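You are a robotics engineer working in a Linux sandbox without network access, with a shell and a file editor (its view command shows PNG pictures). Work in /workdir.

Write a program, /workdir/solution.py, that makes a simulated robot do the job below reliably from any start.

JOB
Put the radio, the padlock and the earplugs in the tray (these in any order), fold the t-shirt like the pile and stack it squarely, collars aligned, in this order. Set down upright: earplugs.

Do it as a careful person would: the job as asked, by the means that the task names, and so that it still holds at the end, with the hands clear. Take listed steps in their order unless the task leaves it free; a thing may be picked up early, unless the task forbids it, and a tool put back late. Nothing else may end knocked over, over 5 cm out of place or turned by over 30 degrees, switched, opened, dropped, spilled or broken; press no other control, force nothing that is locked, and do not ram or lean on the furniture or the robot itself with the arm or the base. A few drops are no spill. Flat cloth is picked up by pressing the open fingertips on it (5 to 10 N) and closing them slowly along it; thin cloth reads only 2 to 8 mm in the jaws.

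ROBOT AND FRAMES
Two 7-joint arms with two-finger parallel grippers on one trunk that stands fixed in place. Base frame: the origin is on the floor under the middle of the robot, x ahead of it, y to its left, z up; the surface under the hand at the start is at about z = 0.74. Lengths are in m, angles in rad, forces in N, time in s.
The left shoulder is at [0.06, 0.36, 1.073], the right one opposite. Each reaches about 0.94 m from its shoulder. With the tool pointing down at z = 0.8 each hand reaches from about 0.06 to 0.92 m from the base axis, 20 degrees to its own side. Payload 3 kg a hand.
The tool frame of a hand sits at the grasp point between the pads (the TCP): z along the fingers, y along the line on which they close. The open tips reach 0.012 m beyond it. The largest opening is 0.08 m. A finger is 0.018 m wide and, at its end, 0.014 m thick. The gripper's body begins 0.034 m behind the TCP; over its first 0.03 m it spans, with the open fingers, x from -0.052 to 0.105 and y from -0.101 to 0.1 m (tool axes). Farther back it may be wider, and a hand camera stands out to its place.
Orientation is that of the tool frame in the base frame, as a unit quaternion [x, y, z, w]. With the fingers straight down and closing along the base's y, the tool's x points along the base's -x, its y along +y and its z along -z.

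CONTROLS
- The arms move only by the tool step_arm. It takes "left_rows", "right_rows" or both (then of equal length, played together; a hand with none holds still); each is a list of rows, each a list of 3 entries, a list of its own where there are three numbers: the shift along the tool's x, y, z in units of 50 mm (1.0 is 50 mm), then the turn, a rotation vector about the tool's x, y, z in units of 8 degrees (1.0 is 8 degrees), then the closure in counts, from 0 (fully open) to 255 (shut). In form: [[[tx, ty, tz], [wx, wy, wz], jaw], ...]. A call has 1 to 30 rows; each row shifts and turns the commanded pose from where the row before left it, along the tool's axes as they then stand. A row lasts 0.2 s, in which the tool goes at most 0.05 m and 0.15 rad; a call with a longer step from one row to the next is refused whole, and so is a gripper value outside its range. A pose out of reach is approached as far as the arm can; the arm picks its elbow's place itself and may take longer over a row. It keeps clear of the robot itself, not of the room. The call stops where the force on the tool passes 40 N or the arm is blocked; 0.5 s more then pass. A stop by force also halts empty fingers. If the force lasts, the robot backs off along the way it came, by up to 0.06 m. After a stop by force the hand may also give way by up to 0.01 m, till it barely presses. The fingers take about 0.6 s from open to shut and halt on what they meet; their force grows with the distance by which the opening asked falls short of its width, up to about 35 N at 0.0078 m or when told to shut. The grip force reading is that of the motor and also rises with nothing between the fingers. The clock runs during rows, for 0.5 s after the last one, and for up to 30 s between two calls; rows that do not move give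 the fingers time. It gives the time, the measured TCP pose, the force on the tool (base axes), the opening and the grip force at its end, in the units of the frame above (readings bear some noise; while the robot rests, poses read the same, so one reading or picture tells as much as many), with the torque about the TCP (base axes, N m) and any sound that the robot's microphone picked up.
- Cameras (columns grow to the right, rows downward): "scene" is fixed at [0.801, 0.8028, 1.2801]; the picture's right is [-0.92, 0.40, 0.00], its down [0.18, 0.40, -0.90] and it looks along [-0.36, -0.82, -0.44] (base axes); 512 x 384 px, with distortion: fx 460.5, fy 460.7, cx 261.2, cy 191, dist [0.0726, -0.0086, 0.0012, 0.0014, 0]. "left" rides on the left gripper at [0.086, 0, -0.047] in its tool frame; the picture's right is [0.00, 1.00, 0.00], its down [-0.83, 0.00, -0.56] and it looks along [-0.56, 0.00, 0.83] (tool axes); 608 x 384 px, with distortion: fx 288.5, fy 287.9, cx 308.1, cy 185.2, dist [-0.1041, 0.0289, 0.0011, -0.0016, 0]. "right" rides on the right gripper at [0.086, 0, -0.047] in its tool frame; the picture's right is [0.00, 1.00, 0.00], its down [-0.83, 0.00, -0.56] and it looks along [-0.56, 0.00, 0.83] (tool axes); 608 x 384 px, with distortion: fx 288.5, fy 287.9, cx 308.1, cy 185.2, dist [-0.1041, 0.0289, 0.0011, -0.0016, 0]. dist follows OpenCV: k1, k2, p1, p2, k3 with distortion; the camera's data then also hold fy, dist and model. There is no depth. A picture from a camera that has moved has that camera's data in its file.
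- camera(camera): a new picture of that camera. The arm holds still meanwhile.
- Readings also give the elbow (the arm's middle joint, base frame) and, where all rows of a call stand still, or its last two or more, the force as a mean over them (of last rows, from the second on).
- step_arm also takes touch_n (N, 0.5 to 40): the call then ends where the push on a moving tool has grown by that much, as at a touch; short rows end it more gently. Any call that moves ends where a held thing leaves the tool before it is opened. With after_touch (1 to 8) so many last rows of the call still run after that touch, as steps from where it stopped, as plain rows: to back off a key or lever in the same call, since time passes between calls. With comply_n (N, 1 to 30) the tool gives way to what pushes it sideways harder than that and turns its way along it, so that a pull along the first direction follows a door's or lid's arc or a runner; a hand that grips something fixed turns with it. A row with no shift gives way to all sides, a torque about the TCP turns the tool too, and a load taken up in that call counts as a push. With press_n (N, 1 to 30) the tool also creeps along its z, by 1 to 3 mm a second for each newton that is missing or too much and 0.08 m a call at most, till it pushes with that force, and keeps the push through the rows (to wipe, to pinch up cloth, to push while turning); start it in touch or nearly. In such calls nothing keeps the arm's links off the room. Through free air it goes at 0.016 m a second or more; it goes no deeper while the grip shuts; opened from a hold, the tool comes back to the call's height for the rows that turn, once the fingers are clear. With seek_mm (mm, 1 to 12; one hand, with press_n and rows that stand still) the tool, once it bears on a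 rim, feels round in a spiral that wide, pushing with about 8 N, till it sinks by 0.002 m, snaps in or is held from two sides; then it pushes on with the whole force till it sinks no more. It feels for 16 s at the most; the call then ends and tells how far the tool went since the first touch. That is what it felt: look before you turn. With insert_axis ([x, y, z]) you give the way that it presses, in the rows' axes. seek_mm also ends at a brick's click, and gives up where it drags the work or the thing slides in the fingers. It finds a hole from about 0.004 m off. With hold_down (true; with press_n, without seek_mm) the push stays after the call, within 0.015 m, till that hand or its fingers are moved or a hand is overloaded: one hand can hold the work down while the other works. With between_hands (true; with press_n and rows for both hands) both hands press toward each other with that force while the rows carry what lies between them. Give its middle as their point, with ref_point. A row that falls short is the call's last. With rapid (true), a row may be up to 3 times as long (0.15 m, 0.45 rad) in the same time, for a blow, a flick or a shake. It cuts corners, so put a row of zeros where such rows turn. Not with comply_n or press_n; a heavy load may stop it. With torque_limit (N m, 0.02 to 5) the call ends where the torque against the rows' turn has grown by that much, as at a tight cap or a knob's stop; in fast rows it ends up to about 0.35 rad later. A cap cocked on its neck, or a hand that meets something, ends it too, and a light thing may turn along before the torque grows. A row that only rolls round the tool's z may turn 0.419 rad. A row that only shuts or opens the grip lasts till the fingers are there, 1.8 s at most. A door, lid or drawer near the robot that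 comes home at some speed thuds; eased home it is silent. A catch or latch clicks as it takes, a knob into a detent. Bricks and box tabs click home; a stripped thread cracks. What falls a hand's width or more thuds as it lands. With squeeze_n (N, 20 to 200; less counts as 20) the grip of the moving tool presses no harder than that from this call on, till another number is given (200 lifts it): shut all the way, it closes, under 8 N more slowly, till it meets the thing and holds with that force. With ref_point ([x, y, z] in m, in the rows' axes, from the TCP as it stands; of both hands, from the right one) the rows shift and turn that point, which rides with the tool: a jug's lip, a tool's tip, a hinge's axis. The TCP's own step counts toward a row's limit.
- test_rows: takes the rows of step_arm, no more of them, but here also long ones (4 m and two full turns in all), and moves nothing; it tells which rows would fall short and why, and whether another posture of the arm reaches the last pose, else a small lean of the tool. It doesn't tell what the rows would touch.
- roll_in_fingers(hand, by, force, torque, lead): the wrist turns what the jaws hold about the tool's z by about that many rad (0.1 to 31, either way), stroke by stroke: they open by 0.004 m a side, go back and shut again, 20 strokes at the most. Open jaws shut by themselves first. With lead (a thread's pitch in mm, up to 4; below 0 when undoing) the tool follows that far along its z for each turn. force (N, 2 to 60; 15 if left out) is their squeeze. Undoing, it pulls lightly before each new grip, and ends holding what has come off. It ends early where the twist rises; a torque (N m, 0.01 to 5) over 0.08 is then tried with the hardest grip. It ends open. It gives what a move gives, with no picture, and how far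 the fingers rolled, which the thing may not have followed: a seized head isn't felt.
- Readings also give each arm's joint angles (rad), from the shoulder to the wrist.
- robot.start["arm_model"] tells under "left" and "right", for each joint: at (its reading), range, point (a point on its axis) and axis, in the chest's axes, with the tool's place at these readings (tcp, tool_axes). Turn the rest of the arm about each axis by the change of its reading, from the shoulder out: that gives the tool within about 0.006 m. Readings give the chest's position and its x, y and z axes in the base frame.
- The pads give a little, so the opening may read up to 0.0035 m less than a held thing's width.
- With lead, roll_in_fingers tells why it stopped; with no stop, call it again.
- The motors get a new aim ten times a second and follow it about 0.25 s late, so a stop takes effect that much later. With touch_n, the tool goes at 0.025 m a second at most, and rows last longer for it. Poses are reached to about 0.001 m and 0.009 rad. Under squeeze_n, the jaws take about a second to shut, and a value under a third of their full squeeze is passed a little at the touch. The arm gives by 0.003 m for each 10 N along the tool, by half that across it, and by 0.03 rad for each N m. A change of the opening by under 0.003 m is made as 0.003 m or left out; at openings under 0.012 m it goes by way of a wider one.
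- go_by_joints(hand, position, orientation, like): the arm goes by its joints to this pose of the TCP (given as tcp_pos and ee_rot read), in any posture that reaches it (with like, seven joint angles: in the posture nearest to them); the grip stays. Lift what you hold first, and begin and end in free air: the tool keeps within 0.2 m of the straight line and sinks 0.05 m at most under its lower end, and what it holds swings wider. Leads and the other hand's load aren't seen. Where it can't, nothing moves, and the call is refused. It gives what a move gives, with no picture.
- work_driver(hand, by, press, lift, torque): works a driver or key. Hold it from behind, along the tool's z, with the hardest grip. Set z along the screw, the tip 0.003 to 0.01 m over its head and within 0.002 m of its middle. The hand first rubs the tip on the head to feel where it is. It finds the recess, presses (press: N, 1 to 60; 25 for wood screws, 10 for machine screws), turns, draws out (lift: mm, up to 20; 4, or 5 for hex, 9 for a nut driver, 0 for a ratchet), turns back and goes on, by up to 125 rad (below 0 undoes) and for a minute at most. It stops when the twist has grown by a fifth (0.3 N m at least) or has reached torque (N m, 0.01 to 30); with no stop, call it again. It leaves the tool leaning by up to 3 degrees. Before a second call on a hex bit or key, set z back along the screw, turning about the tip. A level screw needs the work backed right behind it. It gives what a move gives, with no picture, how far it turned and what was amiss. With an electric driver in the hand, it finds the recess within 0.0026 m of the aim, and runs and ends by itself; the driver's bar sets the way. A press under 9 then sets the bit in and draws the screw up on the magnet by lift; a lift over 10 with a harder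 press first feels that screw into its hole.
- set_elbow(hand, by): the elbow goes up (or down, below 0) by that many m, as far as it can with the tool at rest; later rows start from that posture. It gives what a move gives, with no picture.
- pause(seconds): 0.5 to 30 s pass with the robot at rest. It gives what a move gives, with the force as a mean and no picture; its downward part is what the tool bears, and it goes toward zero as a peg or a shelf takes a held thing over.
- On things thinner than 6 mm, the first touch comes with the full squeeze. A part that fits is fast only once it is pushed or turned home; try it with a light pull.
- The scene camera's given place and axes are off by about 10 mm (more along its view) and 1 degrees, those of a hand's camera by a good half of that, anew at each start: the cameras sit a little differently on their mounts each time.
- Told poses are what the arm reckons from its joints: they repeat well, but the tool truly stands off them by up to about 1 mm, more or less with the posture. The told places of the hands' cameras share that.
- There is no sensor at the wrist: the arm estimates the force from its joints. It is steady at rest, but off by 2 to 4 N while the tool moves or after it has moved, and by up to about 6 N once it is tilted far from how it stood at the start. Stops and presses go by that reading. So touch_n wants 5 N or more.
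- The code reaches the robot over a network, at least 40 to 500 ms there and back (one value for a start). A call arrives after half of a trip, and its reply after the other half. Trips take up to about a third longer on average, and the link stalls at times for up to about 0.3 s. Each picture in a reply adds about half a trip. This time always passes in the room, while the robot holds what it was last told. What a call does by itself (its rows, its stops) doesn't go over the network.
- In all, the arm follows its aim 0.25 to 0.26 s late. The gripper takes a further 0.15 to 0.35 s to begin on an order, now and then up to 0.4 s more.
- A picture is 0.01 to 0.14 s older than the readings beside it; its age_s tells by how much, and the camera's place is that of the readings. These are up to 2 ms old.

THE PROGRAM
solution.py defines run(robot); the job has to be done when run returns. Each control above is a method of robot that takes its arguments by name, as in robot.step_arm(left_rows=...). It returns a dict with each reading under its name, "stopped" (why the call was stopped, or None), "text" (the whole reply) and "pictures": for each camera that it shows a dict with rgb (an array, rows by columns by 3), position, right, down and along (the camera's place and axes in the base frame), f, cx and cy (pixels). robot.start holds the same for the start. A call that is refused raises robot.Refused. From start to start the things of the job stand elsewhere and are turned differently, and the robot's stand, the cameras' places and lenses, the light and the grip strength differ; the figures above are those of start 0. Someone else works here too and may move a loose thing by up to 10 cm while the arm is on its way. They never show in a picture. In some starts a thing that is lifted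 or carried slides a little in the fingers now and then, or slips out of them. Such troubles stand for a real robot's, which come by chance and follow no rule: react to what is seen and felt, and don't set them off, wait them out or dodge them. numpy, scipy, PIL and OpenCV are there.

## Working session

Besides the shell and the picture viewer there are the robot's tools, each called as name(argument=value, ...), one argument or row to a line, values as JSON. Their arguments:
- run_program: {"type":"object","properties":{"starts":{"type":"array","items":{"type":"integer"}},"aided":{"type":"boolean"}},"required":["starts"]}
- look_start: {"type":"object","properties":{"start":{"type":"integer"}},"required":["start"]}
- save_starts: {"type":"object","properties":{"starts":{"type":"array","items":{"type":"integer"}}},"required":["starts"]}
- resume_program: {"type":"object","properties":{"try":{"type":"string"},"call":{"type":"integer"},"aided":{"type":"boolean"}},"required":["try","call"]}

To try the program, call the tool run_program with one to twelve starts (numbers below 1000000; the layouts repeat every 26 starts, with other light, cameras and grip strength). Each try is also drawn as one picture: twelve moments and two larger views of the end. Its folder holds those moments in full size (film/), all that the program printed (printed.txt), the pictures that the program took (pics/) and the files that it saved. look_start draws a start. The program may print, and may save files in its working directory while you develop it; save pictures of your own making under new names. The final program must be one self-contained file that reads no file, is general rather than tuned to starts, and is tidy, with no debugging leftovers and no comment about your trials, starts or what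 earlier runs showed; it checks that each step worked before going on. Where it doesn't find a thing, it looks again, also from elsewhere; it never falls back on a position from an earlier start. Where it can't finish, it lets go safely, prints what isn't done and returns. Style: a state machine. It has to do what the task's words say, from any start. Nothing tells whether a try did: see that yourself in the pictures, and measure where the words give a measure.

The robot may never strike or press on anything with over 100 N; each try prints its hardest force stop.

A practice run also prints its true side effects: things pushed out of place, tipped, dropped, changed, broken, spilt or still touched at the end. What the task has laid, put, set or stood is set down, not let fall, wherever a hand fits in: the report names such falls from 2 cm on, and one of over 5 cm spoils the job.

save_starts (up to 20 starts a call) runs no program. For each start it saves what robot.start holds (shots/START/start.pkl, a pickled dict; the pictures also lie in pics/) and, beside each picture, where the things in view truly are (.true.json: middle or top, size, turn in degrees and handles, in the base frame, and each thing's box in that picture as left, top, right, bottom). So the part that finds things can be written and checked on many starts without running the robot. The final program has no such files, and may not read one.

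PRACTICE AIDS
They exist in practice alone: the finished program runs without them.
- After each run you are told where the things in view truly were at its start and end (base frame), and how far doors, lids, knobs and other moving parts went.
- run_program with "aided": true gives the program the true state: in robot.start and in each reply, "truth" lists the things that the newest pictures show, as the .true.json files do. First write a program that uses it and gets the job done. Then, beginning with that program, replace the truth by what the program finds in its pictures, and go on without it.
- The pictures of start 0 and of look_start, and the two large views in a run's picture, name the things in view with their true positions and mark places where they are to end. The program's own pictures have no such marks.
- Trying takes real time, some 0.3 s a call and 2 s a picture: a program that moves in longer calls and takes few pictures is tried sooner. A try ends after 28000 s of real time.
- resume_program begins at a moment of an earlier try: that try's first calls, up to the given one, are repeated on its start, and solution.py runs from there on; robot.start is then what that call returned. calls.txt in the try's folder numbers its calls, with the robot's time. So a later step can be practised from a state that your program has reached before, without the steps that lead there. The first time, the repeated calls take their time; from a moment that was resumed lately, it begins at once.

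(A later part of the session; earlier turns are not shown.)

```bash
cd /workdir && cat src/c_arm.py
```

```text
# ---------------------------------------------------------------- arms

class Arm:
    """One arm's kinematics, to foresee whether it reaches a pose and where its links will pass."""

    SPAN = 0.692
    HAND_BALLS = np.array([(x, y, -0.05, 0.017) for x in (-0.017, 0.017) for y in (-0.086, 0.086)]
                          + [(0, y, -0.08, 0.032) for y in (-0.07, 0.07)]
                          + [(0.088, 0, -0.055, 0.022), (-0.032, 0, -0.058, 0.024), (0.05, 0, -0.125, 0.04),
                             (0, 0, -0.14, 0.055), (0, 0, -0.207, 0.062), (0, 0, -0.255, 0.05)])

    def __init__(self, model, chest, chest_axes):
        chest, chest_axes = np.array(chest), np.array(chest_axes)
        self.zero, self.limits = np.array(model["at"]), np.array(model["range"])
        self.points = chest + np.array(model["point"]) @ chest_axes
        self.axes = np.array([unit(a) for a in np.array(model["axis"]) @ chest_axes])
        self.tcp = chest + np.array(model["tcp"]) @ chest_axes
        self.tool = (np.array(model["tool_axes"]) @ chest_axes).T
        self.shoulder = self.points[1]
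        self.cross = np.array([np.cross(np.eye(3), a) for a in self.axes])

    def forward(self, joints):
        """The TCP, the tool's axes, and a point on and the direction of each joint's axis."""
        angles = (joints - self.zero)[:, None, None]
        turns = np.eye(3) + np.sin(angles) * self.cross + (1 - np.cos(angles)) * (self.cross @ self.cross)
        rotation, shift = np.eye(3), np.zeros(3)
        points, axes = np.empty((7, 3)), np.empty((7, 3))
        for i in range(7):
            points[i], axes[i] = rotation @ self.points[i] + shift, rotation @ self.axes[i]
            rotation = rotation @ turns[i]
            shift = points[i] - rotation @ self.points[i]
        return rotation @ self.tcp + shift, rotation @ self.tool, points, axes

    def advance(self, joints, goal, free=np.ones(7), rounds=5):
        """The joints after the least motion of the free ones to a pose, and the arm's balls there; or None."""
        axes_wanted = tool_axes(goal)
        for _ in range(rounds):
            tcp, tool, points, axes = self.forward(joints)
            spin = axes_wanted @ tool.T
            error = np.r_[goal[:3] - tcp, 0.5 * (spin - spin.T)[[2, 0, 1], [1, 2, 0]]]
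            if np.abs(error).max() < 0.002:
                inside = (joints > self.limits[:, 0] - 0.005) & (joints < self.limits[:, 1] + 0.005)
                return (joints, self.balls(tcp, tool, points, axes)) if inside.all() else None
            jacobian = np.r_[np.cross(axes, tcp - points).T, axes.T] * free
            step = jacobian.T @ np.linalg.solve(jacobian @ jacobian.T + 1e-4 * np.eye(6), error)
            joints = joints + step * min(1.0, 0.5 / np.abs(step).max())
        return None

    def posture(self, goal, twist=0.0):
        """Joints for a pose with the elbow up, twisted to the left by so much; or None."""
        bearing = angle_of(goal[:2] - self.shoulder[:2])
        seed = np.array([bearing + twist, 0.3, -twist, 1.9, 0.0, 0.9, goal[3] - bearing])
        seed[[0, 2, 6]] *= np.sign(self.axes[[0, 2, 6], 2])
        reached = self.advance(seed, goal, np.array([1, 1, 0, 1, 1, 1, 1]), 20)
        return reached and reached[0]

    def balls(self, tcp, tool, points, axes):
        """Balls (x, y, z, radius) that wrap the hand, the forearm and the elbow."""
        elbow, wrist = points[3], points[5]
        links = [(*elbow - 0.04 * axes[3], 0.07), (*elbow + 0.04 * axes[3], 0.07), (*(2 * elbow + wrist) / 3, 0.075),
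                 (*wrist, 0.065), (*wrist - 0.075 * axes[5], 0.056), (*(elbow + 2 * wrist) / 3 - 0.07 * axes[5], 0.05)]
        return np.r_[np.c_[tcp + self.HAND_BALLS[:, :3] @ tool.T, self.HAND_BALLS[:, 3]], links]

    def wrist(self, places, p):
        """Where the wrist's centre and its bulge would be with the TCP at these places, turned like pose p."""
        along = tool_axes(p)[:, 2]
        flange = places - 0.207 * along
        back = self.shoulder - flange
        back -= (back @ along)[..., None] * along
        back /= np.linalg.norm(back, axis=-1, keepdims=True)
        return flange + 0.088 * back, flange + 0.088 * back + 0.075 * back @ np.cross(np.eye(3), along)

    def span(self, p):
        """How far the wrist's centre is from the shoulder in a pose."""
        return np.linalg.norm(self.wrist(p[:3], p)[0] - self.shoulder)

    def fits(self, places, p, walls):
        """A quick guess at whether the arm has reach and room with its TCP at these places."""
        centre, bulge = self.wrist(places, p)
        roomy = [bulge[..., :2] @ normal - offset > 0.065 for normal, offset in walls]
        return np.all(roomy + [np.linalg.norm(centre - self.shoulder, axis=-1) < self.SPAN], 0)

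    def leaned(self, p):
        """The pose with the fingers swung outward by as little as brings it within reach."""
        if self.span(p) <= self.SPAN:
            return p
        outward = np.r_[0, 0, 0, 0, heading(angle_of(p[:2] - self.shoulder[:2]) - p[3])]
        low, high = 0.0, 1.25
        for _ in range(9):
            middle = (low + high) / 2
            low, high = (low, middle) if self.span(p + middle * outward) <= self.SPAN else (middle, high)
        return p + high * outward

    def yaws(self, xy, yaw, period=2 * math.pi):
        """All yaws equal to this one up to the period that the last joint can take over xy."""
        bearing = angle_of(np.asarray(xy) - self.shoulder[:2])
        low, high = np.sort(self.limits[6] * self.axes[6, 2] / abs(self.axes[6, 2])) + bearing
        first = low + 0.1 + (yaw - low - 0.1) % period
        return list(np.arange(first, high - 0.1, period))


class Body:
    """Both arms: their readings, their moves and their cameras."""

    def __init__(self, robot):
        self.robot, self.reply = robot, robot.start
        start = robot.start
        self.arms = {h: Arm(start["arm_model"][h], start["chest position"], start["chest axes"]) for h in HANDS}
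        self.jaws = {h: self.counts(self.gap(h)) for h in HANDS}
        self.mounts = {h: np.zeros(6) for h in HANDS}
        self.greens = dict.fromkeys(HANDS)
        self.walls = []

    @staticmethod
    def counts(opening):
        return int(np.clip(round(255 * (1 - opening / 0.08)), 0, 255))

    def gap(self, hand):
        return self.reply[hand + "_finger_gap"]

    def joints(self, hand):
        return np.array(self.reply[hand + "_joint angles"], float)

    def axes(self, hand):
        return Rotation.from_quat(self.reply[hand + "_ee_rot"]).as_matrix()

    def pose(self, hand):
        axes = self.axes(hand)
        lean = unit(axes[:2, 2]) * math.acos(np.clip(-axes[2, 2], -1, 1))
        yaw = angle_of((turn((lean[1], -lean[0], 0)).T @ axes @ FINGERS_DOWN)[:, 0])
        arm = self.arms[hand]
        rough = (angle_of(self.reply[hand + "_tcp_pos"][:2] - arm.shoulder[:2])
                 + self.joints(hand)[6] * np.sign(arm.axes[6, 2]))
        yaw = rough + wrap(yaw - rough)
        return np.r_[self.reply[hand + "_tcp_pos"], yaw, lean @ heading(yaw), lean @ left_of(heading(yaw))]

    def balls(self, hand):
        """Balls round the arm as it stands, with one for the fingers."""
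        arm = self.arms[hand]
        return np.r_[arm.balls(*arm.forward(self.joints(hand))), [(*self.pose(hand)[:3], 0.02 + self.gap(hand) / 2)]]

    def view(self, picture, hand):
        view = View(picture, hand, self.gap(hand), self.greens[hand])
        view.mount(self.mounts[hand])
        for ball in self.balls(OTHER[hand]):
            view.hide_ball(ball[:3], ball[3] + 0.015)
        self.greens[hand] = view.green
        return view

    def look(self, hand):
        return self.view(self.robot.camera(camera=hand)["pictures"][hand], hand)

    def sample(self, paths, shift, spin, lean=True, starts=None):
        """Cut the hands' paths, which have equally many waypoints, into common steps no longer than given."""
        hands = list(paths)
        corners = np.array([[(starts or {}).get(h, self.pose(h)), *paths[h]] for h in hands]).swapaxes(0, 1)

        def cost(a, b):
            gap = b - a
            return max(np.linalg.norm(gap[:, :3], axis=1).max() / shift, np.linalg.norm(gap[:, 3:], axis=1).max() / spin)

        def fitted(poses):
            return np.array([self.arms[h].leaned(p) for h, p in zip(hands, poses)]) if lean else poses

        steps, last = [], corners[0]
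        for goal in corners[1:]:
            first, goal = last, fitted(goal)
            count = max(1, math.ceil(cost(first, goal) - 1e-6))
            for share in np.arange(1, count + 1) / count:
                here = fitted(first + (goal - first) * share)
                parts = max(1, math.ceil(cost(last, here) - 1e-6))
                steps += [last + (here - last) * i / parts for i in range(1, parts + 1)]
                last = here
        return {h: [s[i] for s in steps] for i, h in enumerate(hands)}

    def foresee(self, hand, path, start=None, lean=True, solids=()):
        """The least room left to walls and solids along a path, and the pose and joints at its end."""
        first, joints = start or (self.pose(hand), self.joints(hand))
        steps = self.sample({hand: path}, 0.05, 0.25, lean, {hand: first})[hand]
        rooms = []
        for step in [first] + steps:
            reached = self.arms[hand].advance(joints, step)
            if reached is None:
                return -1.0, None
            joints, balls = reached
            rooms.append(self.room(balls, solids))
        return self.least(rooms), (steps[-1], joints)

    @staticmethod
    def least(rooms):
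        """The least of these rooms, but for a first stretch on which the arm only gets out of a tight place."""
        first = next((i for i in range(1, len(rooms)) if rooms[i] < rooms[i - 1] - 0.001), len(rooms) - 1)
        return min(rooms[first:])

    def room(self, balls, solids):
        """The least room between balls and the table, the walls with what may hang on them, and solids."""
        bottoms = balls[:, 2] - balls[:, 3] - TABLE_Z
        trim = np.where(balls[:, 2] + balls[:, 3] > TABLE_Z + 0.11, 0.018, -0.008)
        return min([bottoms.min() + 0.003]
                   + [(balls[:, :2] @ normal - offset - balls[:, 3] - trim).min() for normal, offset in self.walls]
                   + [np.maximum(s.distance(balls[:, :2]) - balls[:, 3], bottoms - s.height + 0.007).min() for s in solids])

    def posture(self, hand, goal, twist, solids):
        """Joints for a pose in which the arm is clear of walls and solids; or None."""
        arm = self.arms[hand]
        joints = arm.posture(goal, twist)
        return None if joints is None or self.room(arm.balls(*arm.forward(joints)), solids) < 0.01 else joints

    def play(self, steps, jaws, **options):
        """Send the steps as rows; tell whether the hands got to the last one."""
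        count = len(next(iter(steps.values())))
        for first in range(0, count, 30):
            rows = {}
            for hand, poses in steps.items():
                place, axes = self.pose(hand)[:3], self.axes(hand)
                rows[hand + "_rows"] = []
                for p, jaw in zip(poses[first:first + 30], jaws[hand][first:]):
                    shift, spin = axes.T @ (p[:3] - place), turn_vector(axes.T @ tool_axes(p))
                    rows[hand + "_rows"].append([(shift / 0.05).tolist(), (spin / math.radians(8)).tolist(), int(jaw)])
                    place, axes, self.jaws[hand] = p[:3], tool_axes(p), int(jaw)
            self.reply = self.robot.step_arm(**rows, **options)
            ends = {h: poses[:first + 30][-1] for h, poses in steps.items()}
            if self.reply["stopped"] or any(np.linalg.norm(self.pose(h)[:3] - p[:3]) > 0.007
                                            or abs(self.pose(h)[3] - p[3]) > 0.06 for h, p in ends.items()):
                return False
        return True

    def move(self, paths, speed=0.22, spin=0.68, opening=None, lean=True, **options):
        """Move the hands along their waypoints together; tell whether they arrived."""
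        steps = self.sample(paths, 0.2 * speed, 0.2 * spin, lean)
        if speed > 0.22 or spin > 0.68:
            options["rapid"] = True
        jaws = {h: [self.jaws[h] if opening is None else self.counts(opening)] * len(steps[h]) for h in steps}
        return self.play(steps, jaws, **options)

    def travel(self, paths, **options):
        """A move through free air, which has to arrive."""
        if not self.move(paths, **options):
            raise Trouble(f"the arm did not get there ({self.reply['stopped'] or 'out of reach'})")

    def swing_room(self, hand, joints, solids=()):
        """The least room on the way to these joints when all of them turn evenly."""
        arm, first = self.arms[hand], self.joints(hand)
        way = np.linspace(first, joints, 3 + int(np.abs(joints - first).max() / 0.25))
        return self.least([self.room(arm.balls(*arm.forward(q)), solids) for q in way])

    def swing(self, hand, goal, joints):
        """Go to a pose by the joints, in the posture given."""
        self.reply = self.robot.go_by_joints(hand=hand, position=goal[:3].tolist(), like=joints.tolist(),
                                             orientation=Rotation.from_matrix(tool_axes(goal)).as_quat().tolist())
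        if self.reply["stopped"] or np.linalg.norm(self.pose(hand)[:3] - goal[:3]) > 0.01:
            raise Trouble(f"the arm did not get there ({self.reply['stopped']})")

    def grip(self, openings, rows=1, **options):
        self.jaws.update({h: self.counts(width) for h, width in openings.items()})
        still = {h + "_rows": [[[0, 0, 0], [0, 0, 0], self.jaws[h]]] * rows for h in openings}
        self.reply = self.robot.step_arm(**still, **options)
```

```bash
cd /workdir && cat src/d_scene.py src/f_shirt.py
```

```text
# ---------------------------------------------------------------- the table and the solid things on it

class Table:
    """The table's near edge, its bare top and the walls that bound it."""

    def __init__(self, views, shoulders):
        self.grid = grid = Grid((-0.1, -1.1), (1.5, 1.3), 0.005)
        green, seen = np.zeros((2,) + grid.shape, bool)
        for view in views:
            top = view.top(grid)
            steep = np.linalg.norm(grid.xy - view.position[:2], axis=-1) < 2.6 * (view.position[2] - TABLE_Z)
            green |= opened(top.table, 2) & steep
            seen |= top.seen & steep
        parts = blobs(closed(green, 3), 4000)
        if not parts:
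            raise Trouble("no table in view")
        outline = grid.outline(parts[0])
        border = outline[grid.read(shrunk(seen, 4), outline) > 0.5]
        angle = max(np.radians(np.arange(0, 90, 0.25)),
                    key=lambda a: sum(self.side(outline, border, a + k * QUARTER)[2] for k in range(4)))
        sides = [self.side(outline, border, angle + k * QUARTER) for k in range(4)]
        self.inward, self.edge, _ = max(sides, key=lambda s: s[1])
        self.left = left_of(self.inward)
        self.walls = [(normal, offset) for normal, offset, length in sides
                      if length * grid.step > 0.1 and min(s[:2] @ normal for s in shoulders) > offset + 0.1]
        self.top = grid.fill(cv2.convexHull(outline.astype(np.float32))[:, 0])

    @staticmethod
    def side(outline, border, angle):
        """The inward normal of the table's side at an angle, its offset, and on how many points it rests."""
        normal = heading(angle)
        depths = border @ normal
        depths = depths[depths < (outline @ normal).min() + 0.03]
        if len(depths) == 0:
            return normal, (outline @ normal).min(), 0
        middle = np.median(depths)
        return normal, middle - 0.002, np.exp(-0.5 * ((depths - middle) / 0.004) ** 2).sum()

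    @property
    def yaw(self):
        return angle_of(self.inward)

    def place(self, deep, across):
        """The point so deep in from the near edge and so far to the left."""
        return (self.edge + deep) * self.inward + across * self.left

    def deep(self, xy):
        return np.asarray(xy)[..., :2] @ self.inward - self.edge

    def across(self, xy):
        return np.asarray(xy)[..., :2] @ self.left

    def covers(self, grid):
        return self.grid.read(shrunk(self.top, 1), grid.xy) > 0.5


class Solid:
    """A box on the table: its middle, the angle of its long axis, its half sizes and its height."""

    def __init__(self, centre, angle, half, height):
        self.centre, self.angle, self.half, self.height = np.array(centre, float), angle, np.array(half), height

    @property
    def along(self):
        return heading(self.angle)

    @property
    def corners(self):
        return rectangle(self.centre, self.angle, self.half)

    def local(self, xy):
        return (np.asarray(xy) - self.centre) @ np.array([self.along, left_of(self.along)]).T

    def point(self, ahead, left):
        return self.centre + ahead * self.along + left * left_of(self.along)

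    def distance(self, xy):
        """Signed distance from the outline, positive outside."""
        beyond = np.abs(self.local(xy)) - self.half
        return np.linalg.norm(np.maximum(beyond, 0), axis=-1) + np.minimum(beyond.max(-1), 0)

    def fitted(self, grid, evidence, free=False):
        """This box shifted and turned, and resized if free, to cover the most positive evidence."""
        near = (np.abs(self.distance(grid.xy)) < 0.025) & (evidence != 0)
        points, weights = grid.xy[near], evidence[near]

        def box(x):
            grow = 0.01 * x[3:] if free else 0
            return Solid(self.centre + 0.01 * x[:2], self.angle + 0.01 * x[2] / self.half.max(),
                         self.half + grow, self.height)

        def loss(x):
            trial = box(x)
            return -weights @ np.prod(1 + np.tanh((trial.half - np.abs(trial.local(points))) / 0.003), -1)

        size = 5 if free else 3
        simplex = np.r_[np.zeros((1, size)), 0.4 * np.eye(size)]
        return box(minimize(loss, simplex[0], method="Nelder-Mead",
                            options={"initial_simplex": simplex, "xatol": 0.02, "fatol": 1e9}).x)


def footprint(views, grid, heights, colour, background=None, within=True):
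    """Evidence for where a thing of one colour stands: 1 inside, -1 outside, 0 where nothing shows."""
    inside, outside = np.zeros((2,) + grid.shape)
    for view in views:
        tops = [view.top(grid, h, within) for h in heights]
        masks = [colour(t) for t in tops]
        inside += np.all(masks, 0)
        outside += np.any([(t.seen if background is None else background(t)) & ~m for t, m in zip(tops, masks)], 0)
    return np.sign(inside - 1.5 * outside)


def box_around(grid, mask, height):
    centre, sides, degrees = cv2.minAreaRect(grid.xy[mask].astype(np.float32))
    angle = math.radians(degrees) + (QUARTER if sides[1] > sides[0] else 0)
    return Solid(centre, angle, np.sort(sides)[::-1] / 2, height)


class Kind:
    """What is known of a thing beforehand: its body's half sizes, its height, its colour and what juts from it."""

    def __init__(self, name, half, height, colour, tail=0.0, grasp=0.016):
        self.name, self.half, self.height, self.colour = name, np.array(half), height, colour
        self.tail, self.grasp = tail, grasp

    def find(self, views, table, near=None, radius=0.16, floor=0.0):
        """The thing's body as a box that points toward its tail, or None."""
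        grid = (Grid((0.1, -1.0), (1.25, 1.1), 0.003) if near is None else Grid.around(near, radius, 0.0015))
        heights = (floor + 0.2 * self.height, floor + 0.85 * self.height)
        evidence = footprint(views, grid, heights, self.colour, within=table.covers(grid))
        area = 4 * self.half.prod()
        boxes = []
        for part in blobs(opened(evidence > 0, 0.008 / grid.step), 0.4 * area / grid.step ** 2):
            box = box_around(grid, part, self.height)
            boxes.append((np.abs(np.log(box.half / self.half)).sum() + 1 - grid.area(part) / (4 * box.half.prod()), box))
        if not boxes or min(b[0] for b in boxes) > 0.8:
            return None
        box = min(boxes, key=lambda b: b[0])[1]
        if not self.tail:
            return Solid(box.centre, 0.0, self.half, self.height)
        tops = [v.top(grid, floor + 0.5 * self.height, table.covers(grid)) for v in views]
        metal = sum(t.grey & ~grown(self.colour(t), 0.004 / grid.step) for t in tops)
        options = []
        for quarter in range(0, 4, 1 if self.half[0] < 1.5 * self.half[1] else 2):
            body = Solid(box.centre, box.angle + quarter * QUARTER, self.half, self.height)
            zone = Solid(body.point(self.half[0] + 0.021, 0), body.angle, (0.013, self.half[1]), 0)
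            options.append((metal[grid.fill(zone.corners)].sum(), body))
        return max(options, key=lambda o: o[0])[1].fitted(grid, evidence)

    def whole(self, body):
        """The box round the body and its tail."""
        return Solid(body.point(self.tail / 2, 0), body.angle, self.half + (self.tail / 2, 0), self.height)


ITEMS = (Kind("radio", (0.049, 0.025), 0.03, radio_mask, tail=0.04),
         Kind("padlock", (0.024, 0.019), 0.02, padlock_mask, tail=0.033),
         Kind("earplugs", (0.022, 0.022), 0.045, earplugs_mask, grasp=0.028))
TRAY_HEIGHT, TRAY_FLOOR, TRAY_WALL = 0.04, 0.004, 0.004


def tray_footprint(views, grid):
    return footprint(views, grid, (0.01, TRAY_HEIGHT - 0.002), tray_mask,
                     lambda t: opened(closed(t.table, 1), 0.02 / grid.step))


def tray_stands(view, tray):
    """Whether a picture agrees with where the tray is thought to be."""
    grid = Grid.around(tray.centre, 0.26, 0.002)
    evidence, distance = tray_footprint([view], grid), tray.distance(grid.xy)
    return grid.area(opened((evidence * np.sign(distance) > 0) & (np.abs(distance) > 0.008), 1)) < 2e-4


def find_tray(views, known=None):
    """The tray's outer box; where it is known already, its size is kept."""
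    grid = Grid((0.1, -1.0), (1.25, 1.1), 0.003) if known is None else Grid.around(known.centre, 0.26, 0.002)
    evidence = tray_footprint(views, grid)
    parts = blobs(opened(evidence > 0, 0.004 / grid.step), 0.008 / grid.step ** 2)
    if not parts:
        return None
    box = box_around(grid, parts[0], TRAY_HEIGHT)
    if known is None:
        return box.fitted(grid, evidence, free=True)
    turned = known.angle + wrap(box.angle - known.angle, QUARTER)
    trials = [guess.fitted(grid, evidence) for guess in (known, Solid(box.centre, turned, known.half, TRAY_HEIGHT))]
    return max(trials, key=lambda t: evidence[t.distance(grid.xy) < 0].sum())


def box_gap(first, second):
    """How far apart two boxes are; below zero where they overlap."""
    return min(a.distance(np.linspace(b.corners, np.roll(b.corners, 1, 0), 9)).min()
               for a, b in ((first, second), (second, first)))


def lettering(top, cloth):
    """The middles of the yellow emblem and of the white words on a piece of cloth, each None where absent."""
    inner = shrunk(cloth, 0.005 / top.grid.step)
    if not (inner & top.blue).any():
        return None, None
    emblem = inner & top.seen & (top.blueness < -0.1) & (top.redness > 0.2)
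    words = inner & top.seen & (top.light > np.median(top.light[inner & top.blue]) + 0.45) & (top.blueness > 0.12)
    words &= ~grown(emblem, 0.006 / top.grid.step)
    return tuple(top.grid.xy[m].mean(0) if top.grid.area(m) > 1.5e-4 else None for m in (emblem, words))


def cloth_mask(top):
    return filled(closed(top.blue, 0.003 / top.grid.step))


PILE_HEIGHT = 0.042


def find_pile(views, known=None):
    """The pile of folded shirts as a box that points toward their collars."""
    grid = Grid((0.1, -1.0), (1.25, 1.1), 0.003) if known is None else Grid.around(known.centre, 0.28, 0.002)
    evidence = footprint(views, grid, (0.7 * PILE_HEIGHT, PILE_HEIGHT), cloth_mask, lambda t: t.table)
    parts = blobs(opened(evidence > 0, 0.03 / grid.step), 0.03 / grid.step ** 2)
    boxes = [box_around(grid, part, PILE_HEIGHT) for part in parts]
    squareness = [grid.area(part) / (4 * box.half.prod()) for part, box in zip(parts, boxes)]
    if not parts or max(squareness) < 0.88:
        return None
    box = boxes[int(np.argmax(squareness))].fitted(grid, evidence, free=True)
    close = Grid.around(box.centre, 0.2, 0.002)
    face = close.fill(box.corners)
    marks = [lettering(top, face) for top in (v.top(close, PILE_HEIGHT) for v in views) if top.seen[face].mean() > 0.8]
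    ways = [emblem - words for emblem, words in marks if emblem is not None and words is not None]
    if not ways:
        return None
    quarters = round(wrap(angle_of(np.mean(ways, 0)) - box.angle) / QUARTER)
    return Solid(box.centre, wrap(box.angle + quarters * QUARTER), np.roll(box.half, quarters), PILE_HEIGHT)


def find_heap(views, table, pile):
    """A box round the crumpled shirt."""
    grid = Grid((0.1, -1.0), (1.25, 1.1), 0.004)
    evidence = footprint(views, grid, (0.015,), cloth_mask, lambda t: t.table, table.covers(grid))
    parts = blobs(opened((evidence > 0) & (pile.distance(grid.xy) > 0.02), 2), 0.012 / grid.step ** 2)
    return box_around(grid, parts[0], 0.09) if parts else None


# ---------------------------------------------------------------- the t-shirt

class Shirt:
    """The t-shirt as it shows from above: its outline, its tips and its straight edges."""

    def __init__(self, views, table, centre, solids, height=0.004):
        self.grid = grid = Grid.around(centre, 0.5, 0.002)
        for view, solid in itertools.product(views, solids):
            view.hide([at(c, h) for c in rectangle(solid.centre, solid.angle, solid.half + 0.008)
                       for h in (0.0, solid.height)])
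        self.tops = [view.top(grid, height, table.covers(grid)) for view in views]
        self.seen = np.any([top.seen for top in self.tops], 0)
        bare = np.any([top.seen & ~self.fabric(top) for top in self.tops], 0)
        parts = blobs(opened(closed(self.seen & ~bare, 1), 1), 0.008 / grid.step ** 2)
        if not parts:
            raise Trouble("the t-shirt is not in view")
        self.mask = filled(parts[0])
        self.outline = grid.outline(self.mask)
        self.centre, self.area = grid.xy[self.mask].mean(0), grid.area(self.mask)

    @staticmethod
    def fabric(top):
        blue = top.seen & (top.blueness - top.redness > 0.13) & (top.blueness > 0.19)
        emblem = top.seen & (top.redness > 0.12) & (top.blueness < 0.0) & grown(opened(blue, 2), 0.02 / top.grid.step)
        return blue | grown(opened(emblem, 1), 1)

    def tips(self, radius=0.022):
        """The sharp corners of the outline, each with the direction from it into the cloth."""
        kernel = disk(radius / self.grid.step).astype(np.float32)
        cover = cv2.filter2D((self.mask | ~self.seen).astype(np.float32), -1, kernel / kernel.sum())
        cover = self.grid.read(cover, self.outline)
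        sharpest = cover == ndimage.minimum_filter1d(cover, int(0.06 / self.grid.step), mode="wrap")
        inner = self.grid.xy[self.mask]
        return [(tip, unit(inner[np.linalg.norm(inner - tip, axis=1) < radius].mean(0) - tip))
                for tip in self.outline[sharpest & (cover < 0.35)]]

    def reach(self, origin, way, offsets):
        """How far the cloth reaches from origin along way, on parallel lines so far to the left."""
        steps = np.arange(-0.3, 0.6, 0.001)
        points = origin + np.asarray(offsets)[:, None, None] * left_of(way) + steps[:, None] * way
        return np.where(self.grid.read(self.mask, points) > 0.5, steps, -0.3).max(1)

    def edge(self, origin, way, first, last):
        """A stretch of the edge that faces way: its distance, its turn and how far it strays from straight."""
        offsets = np.linspace(first, last, 24)
        reach = self.reach(origin, way, offsets)
        slope = np.median((reach[12:] - reach[:12]) / (offsets[12:] - offsets[:12]))
        rest = reach - slope * (offsets - offsets.mean())
        return np.median(rest), -math.atan(slope), np.percentile(np.abs(rest - np.median(rest)), 90)

    def body(self, inward, length):
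        """The box from the edge nearest the robot over so much of both sides; None unless all three are straight."""
        along = inward
        for _ in range(3):
            left, right = (self.outline[np.argmax(self.outline @ (side * left_of(along) - along))] for side in (1, -1))
            along = -left_of(unit(left - right))
        origin, half = (left + right) / 2, np.linalg.norm(left - right) / 2
        for _ in range(3):
            across = left_of(along)
            near = self.edge(origin, -along, -0.8 * half, 0.8 * half)
            left, right = self.edge(origin, across, -length, -0.03), self.edge(origin, -across, 0.03, length)
            origin, half = origin - near[0] * along + (left[0] - right[0]) / 2 * across, (left[0] + right[0]) / 2
            turns = np.array([near[1], left[1], right[1]])
            along = heading(angle_of(along) + np.average(turns, weights=np.square([1.6 * half, length, length])))
        if half < 0.05 or max(near[2], left[2], right[2]) > 0.018 or np.ptp(turns) > 0.5 or along @ inward < 0.6:
            return None
        end = self.reach(origin, along, np.linspace(-0.07, 0.07, 15)).max()
        return Solid(origin + end / 2 * along, angle_of(along), (end / 2, half), 0.0)

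    def printed(self):
        """The middles of the emblem and of the words, each None where it does not show."""
        marks = [lettering(top, self.mask) for top in self.tops]
        return tuple(next((m[i] for m in marks if m[i] is not None), None) for i in (0, 1))
```

```bash
cd /workdir && cat src/j_job.py
```

```text
# ---------------------------------------------------------------- the state machine

class Job:
    """Each state does one step, checks it and returns the state that comes next."""

    LIMITS = {"survey": 3, "choose_item": 40, "pick_item": 36, "place_item": 30, "aim_item": 10, "check_item": 36}

    def __init__(self, robot):
        self.body = Body(robot)
        self.shoulders = {h: arm.shoulder for h, arm in self.body.arms.items()}
        self.table = self.tray = self.pile = self.heap = self.way = None
        self.items, self.stowed, self.given_up = {}, set(), set()
        self.visits, self.troubles = Counter(), Counter()
        self.stacked = False

    def run(self, state="survey"):
        while state != "finish":
            state = self.step(state)
        self.finish()

    def step(self, state):
        self.visits[state] += 1
        if self.visits[state] > self.LIMITS.get(state, 4):
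            return "finish"
        try:
            return getattr(self, state)()
        except (Trouble, self.body.robot.Refused) as trouble:
            return self.recover(state, trouble)

    def recover(self, state, trouble):
        print(f"{state}: {trouble}")
        self.let_go()
        if state == "survey":
            return "survey"
        if state.endswith("_item") and self.way:
            self.troubles[self.way.kind.name] += 1
            if self.troubles[self.way.kind.name] > 6:
                self.given_up.add(self.way.kind.name)
            return "choose_item" if state == "check_item" else "check_item"
        return "finish"

    def let_go(self):
        """Set down whatever the hands hold, open them and lift them clear."""
        for hand in HANDS:
            if self.body.jaws[hand] == 255 and self.body.gap(hand) > 0.001:
                self.body.move({hand: [raised(self.body.pose(hand), 0.013)]}, touch_n=6, lean=False)
                self.body.grip({hand: self.body.gap(hand) + 0.02}, rows=3)
        for hand in HANDS:
            here = self.body.pose(hand)
            if here[2] < TABLE_Z + 0.14:
                self.body.move({hand: [raised(here, 0.15)]}, speed=0.12)

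    def finish(self):
        self.let_go()
        missing = [f"the {kind.name} not in the tray" for kind in ITEMS if kind.name not in self.stowed]
        missing += [] if self.stacked else ["the t-shirt not folded and stacked"]
        print("Not done: " + ", ".join(missing) if missing else "Done.")

    # ------------------------------------------------------------ looking

    def go(self, hand, goals, twist=0.0):
        """Bring the empty hand through free air to the first of these poses it can get to; tell whether it did."""
        body, solids = self.body, [s for s in (self.tray, self.pile, self.heap) if s is not None]
        here = body.pose(hand)
        for goal in goals:
            joints = body.posture(hand, goal, twist, solids)
            if joints is None:
                continue
            if here[2] < TABLE_Z + 0.16:
                body.travel({hand: [raised(here, 0.17)]})
            if np.linalg.norm(goal - here) < 0.15 and np.abs(joints - body.joints(hand)).max() < 0.3:
                body.travel({hand: [goal]})
                return True
            for inward in (0.0, 0.1, 0.1):
                here = body.pose(hand)
                if inward and body.walls:
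                    normal = min(body.walls, key=lambda w: here[:2] @ w[0] - w[1])[0]
                    body.travel({hand: [here + np.r_[inward * normal, 0, 0, 0, 0]]})
                if body.swing_room(hand, joints, solids) > 0.008:
                    body.swing(hand, goal, joints)
                    return True
        return False

    def park(self, hand, far=False):
        """Draw the hand back to its own side, and farther out if need be."""
        here, home = self.body.pose(hand), self.shoulders[hand][:2]
        spots = [home + (ahead, SIDE[hand] * out) for ahead, out in ((0.3, 0.27), (0.36, 0.04), (0.36, -0.04), (0.3, -0.14))]
        spots = spots if far else spots[1:]
        if np.linalg.norm(here[:2] - spots[0]) > 0.1 or here[2] < TABLE_Z + 0.19:
            self.go(hand, [pose(spot, 0.34, np.clip(here[3], -1.5, 1.5)) for spot in spots])

    def overlook(self, xy, height=0.3, hands=None):
        """A picture from above a place, by a hand that can get there; None if neither can."""
        for hand in hands or sorted(HANDS, key=lambda h: np.linalg.norm(self.shoulders[h][:2] - xy)):
            bearing = angle_of(xy - self.shoulders[hand][:2])
            yaws = [self.body.pose(hand)[3]] + [bearing - SIDE[hand] * k * 0.8 for k in range(4)]
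            goals = [pose(xy + (0.06 - back * height) * heading(yaw), height, yaw, pitch)
                     for back, pitch in ((0.15, -0.25), (0.5, 0.0)) for yaw in yaws]
            goals = [g for g in goals if self.body.arms[hand].fits(g[:3], g, self.body.walls)]
            if goals:
                self.make_way(hand, xy)
                if self.go(hand, goals):
                    return self.body.look(hand)
        return None

    def make_way(self, hand, *places):
        """Park the other hand if it is near where this one is going."""
        line = np.concatenate([np.linspace(self.body.pose(hand)[:2], xy, 10) for xy in places])
        if np.linalg.norm(line - self.body.pose(OTHER[hand])[:2], axis=1).min() < 0.4:
            self.park(OTHER[hand], far=(SIDE[OTHER[hand]] * line[:, 1]).max() > 0.2)

    def survey(self):
        """Find the table and its walls, calibrate the hand cameras, and find all things of the job."""
        body, start = self.body, self.body.robot.start
        first = self.visits["survey"] == 1
        views = [body.view(start["pictures"][h], h) for h in HANDS] if first else [body.look(h) for h in HANDS]
        ahead = 0.42 + 0.06 * (self.visits["survey"] - 1)
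        vantages = (("left", (ahead, 0.16), 0.58, 0.0, -0.25), ("right", (ahead, -0.25), 0.58, 0.0, -0.25),
                    ("left", (ahead + 0.16, 0.25), 0.4, -1.3, -0.15), ("left", (ahead + 0.08, 0.3), 0.42, 1.2, -0.15),
                    ("left", (ahead, 0.44), 0.42, 0.0, -0.1), ("right", (ahead + 0.12, -0.2), 0.4, 1.3, -0.15),
                    ("right", (ahead + 0.08, -0.2), 0.42, -0.7, -0.15))
        for number, (hand, xy, height, yaw, pitch) in enumerate(vantages):
            if self.go(hand, [pose(np.add(xy, shift), height, yaw, pitch) for shift in ((0, 0), (-0.06, 0.1))]):
                views.append(body.look(hand))
            if number < 2:
                body.walls = Table(views, self.shoulders.values()).walls
        for view in views:
            view.mount(np.zeros(6))
        body.mounts = calibrate(views, Grid((0.2, -0.8), (1.2, 0.9), 0.003))
        for view in views:
            view.mount(body.mounts[view.hand])
        self.table = Table(views, self.shoulders.values())
        body.walls = self.table.walls
        self.tray, self.pile = find_tray(views), find_pile(views)
        if self.tray is None or self.pile is None:
            raise Trouble("the tray or the pile is not in view")
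        self.heap = find_heap(views, self.table, self.pile)
        self.items = {kind.name: kind.find(views, self.table) for kind in ITEMS}
        return "choose_item"

    # ------------------------------------------------------------ things into the tray

    def solids(self, but=None):
        others = [k.whole(self.items[k.name]) for k in ITEMS if k is not but and self.items[k.name] is not None]
        return [s for s in (self.tray, self.pile, self.heap) if s is not None] + others

    def contents(self, but):
        return [k.whole(self.items[k.name]) for k in ITEMS if k is not but and k.name in self.stowed]

    def search(self, kind):
        """Look for a thing from above where it was last seen, then along the whole table."""
        last = self.items[kind.name]
        middle = self.table.across(self.tray.centre)
        places = [] if last is None else [last.centre]
        for xy in places + [self.table.place(0.22, middle + across) for across in (0.05, 0.35, 0.65)]:
            view = self.overlook(xy, 0.36)
            box = view and kind.find([view], self.table)
            if box is not None:
                return kind.find([view], self.table, box.centre) or box
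        return None

    def aim(self, way, state):
        """Choose the transfer's place in the tray."""
        slots = tray_slots(self.body, way, self.tray, self.contents(way.kind), self.table)
        return workable(self.body, way, state, slots, TRAY_FLOOR, self.solids(way.kind))

    def transfers(self, kind):
        """Transfers into the tray, then those to a spot where the other hand can take over."""
        box, solids = self.items[kind.name], self.solids(kind)
        hands = sorted(HANDS, key=lambda h: np.linalg.norm(self.shoulders[h][:2] - self.tray.centre))
        for hand in hands:
            if np.linalg.norm(self.shoulders[hand][:2] - self.tray.centre) < 0.9:
                yield from (way for way, state in grasps(self.body, hand, kind, box, solids) if self.aim(way, state))
        for way, state in grasps(self.body, hands[1], kind, box, solids):
            if workable(self.body, way, state, handover_spots(way, self.table, solids, self.shoulders), 0.0, solids):
                yield way

    def plan(self, kind):
        """The handiest transfer; after repeated trouble with a thing, a different one."""
        skipped = 3 * max(0, self.troubles[kind.name] - 1)
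        return next(itertools.islice(self.transfers(kind), skipped, None), None) or next(self.transfers(kind), None)

    def choose_item(self):
        todo = [kind for kind in ITEMS if kind.name not in self.stowed | self.given_up]
        for kind in todo:
            if self.items[kind.name] is None:
                self.items[kind.name] = self.search(kind)
            self.way = self.items[kind.name] and self.plan(kind)
            if self.way:
                return "pick_item"
        self.given_up.update(kind.name for kind in todo)
        return "read_shirt"

    def pick_item(self):
        body, way = self.body, self.way
        hand, kind = way.hand, way.kind
        self.make_way(hand, way.grasp[:2], way.goal.centre)
        if not self.go(hand, [way.above(way.ENTRY, body.walls)], way.twist):
            raise Trouble(f"no free way to the {kind.name}")
        body.travel({hand: [way.above(way.HOVER, body.walls)]}, opening=way.opening, lean=False)
        box = self.items[kind.name] = kind.find([body.look(hand)], self.table, way.box.centre)
        if box is None:
            self.items[kind.name] = way.box
            return "check_item"
        box.angle = way.box.angle + (wrap(box.angle - way.box.angle) if kind.tail else 0.0)
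        if np.linalg.norm(box.centre - way.box.centre) > 0.012 or abs(box.angle - way.box.angle) > 0.15:
            return "choose_item"
        way.grasp[:4], way.box = way.holding(box)[:4], box
        body.travel({hand: way.descent()}, speed=0.15, lean=False)
        body.move({hand: [way.grasp]}, speed=0.05, touch_n=8, lean=False)
        if body.pose(hand)[2] > way.grasp[2] + 0.006:
            raise Trouble(f"the fingers met something beside the {kind.name}")
        body.grip({hand: 0.0})
        if not self.holds(way):
            raise Trouble(f"the {kind.name} is not in the grip")
        return "place_item"

    def holds(self, way):
        return abs(self.body.gap(way.hand) - 2 * way.kind.half[1]) < 0.008

    def look_past(self, way):
        """A picture by the hand that holds the thing, with the thing itself left out."""
        view, here = self.body.look(way.hand), self.body.pose(way.hand)
        corners = rectangle(way.goal.centre, way.goal.angle, way.kind.half + 0.006)
        view.hide([at(c, here[2] - way.grasp[2] + h) for c in corners for h in (-0.004, way.kind.height + 0.004)])
        return view

    def place_item(self):
        body, way = self.body, self.way
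        hand, kind = way.hand, way.kind
        for goal in way.carry(self.solids(kind)):
            if not (body.move({hand: [goal]}, speed=0.17, lean=False) and self.holds(way)):
                raise Trouble(f"the {kind.name} did not arrive")
        way.grasp, way.box = way.holding(way.goal), way.goal
        if way.floor and not tray_stands(self.look_past(way), self.tray):
            return "aim_item"
        landing = way.landing()
        body.move({hand: [landing - (0, 0, 0.006, 0, 0, 0)]}, speed=0.05, touch_n=6, lean=False)
        if not self.holds(way):
            raise Trouble(f"the {kind.name} left the grip")
        if body.pose(hand)[2] > landing[2] + 0.008:
            return "aim_item"
        body.grip({hand: 2 * kind.half[1] + 0.012}, rows=3)
        self.items[kind.name] = way.goal
        body.travel({hand: [raised(landing, way.HOVER)]}, speed=0.15, lean=False)
        return "check_item"

    def aim_item(self):
        """With the thing in the hand, look at the tray from higher up and choose the place in it anew."""
        body, way = self.body, self.way
        body.move({way.hand: [raised(way.grasp, 0.22)]}, speed=0.15, lean=False)
        self.tray = find_tray([self.look_past(way)], self.tray) or self.tray
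        if not self.aim(way, (body.pose(way.hand), body.joints(way.hand))):
            raise Trouble(f"no place in the tray for the {way.kind.name}")
        return "place_item"

    def check_item(self):
        """See where the thing last handled is now."""
        kind, hand = self.way.kind, self.way.hand
        view = self.body.look(hand)
        box = kind.find([view], self.table, self.body.pose(hand)[:2], floor=TRAY_FLOOR) or self.search(kind)
        if box is None or self.items[kind.name] is not self.way.goal or self.way.goal.distance(box.centre) > -0.005:
            self.items[kind.name] = box
        if box is None:
            self.given_up.add(kind.name)
        elif self.tray.distance(self.items[kind.name].corners).max() < 0.0:
            self.stowed.add(kind.name)
        return "choose_item"

    def read_shirt(self):
        return "finish"


def run(robot):
    Job(robot).run()
```

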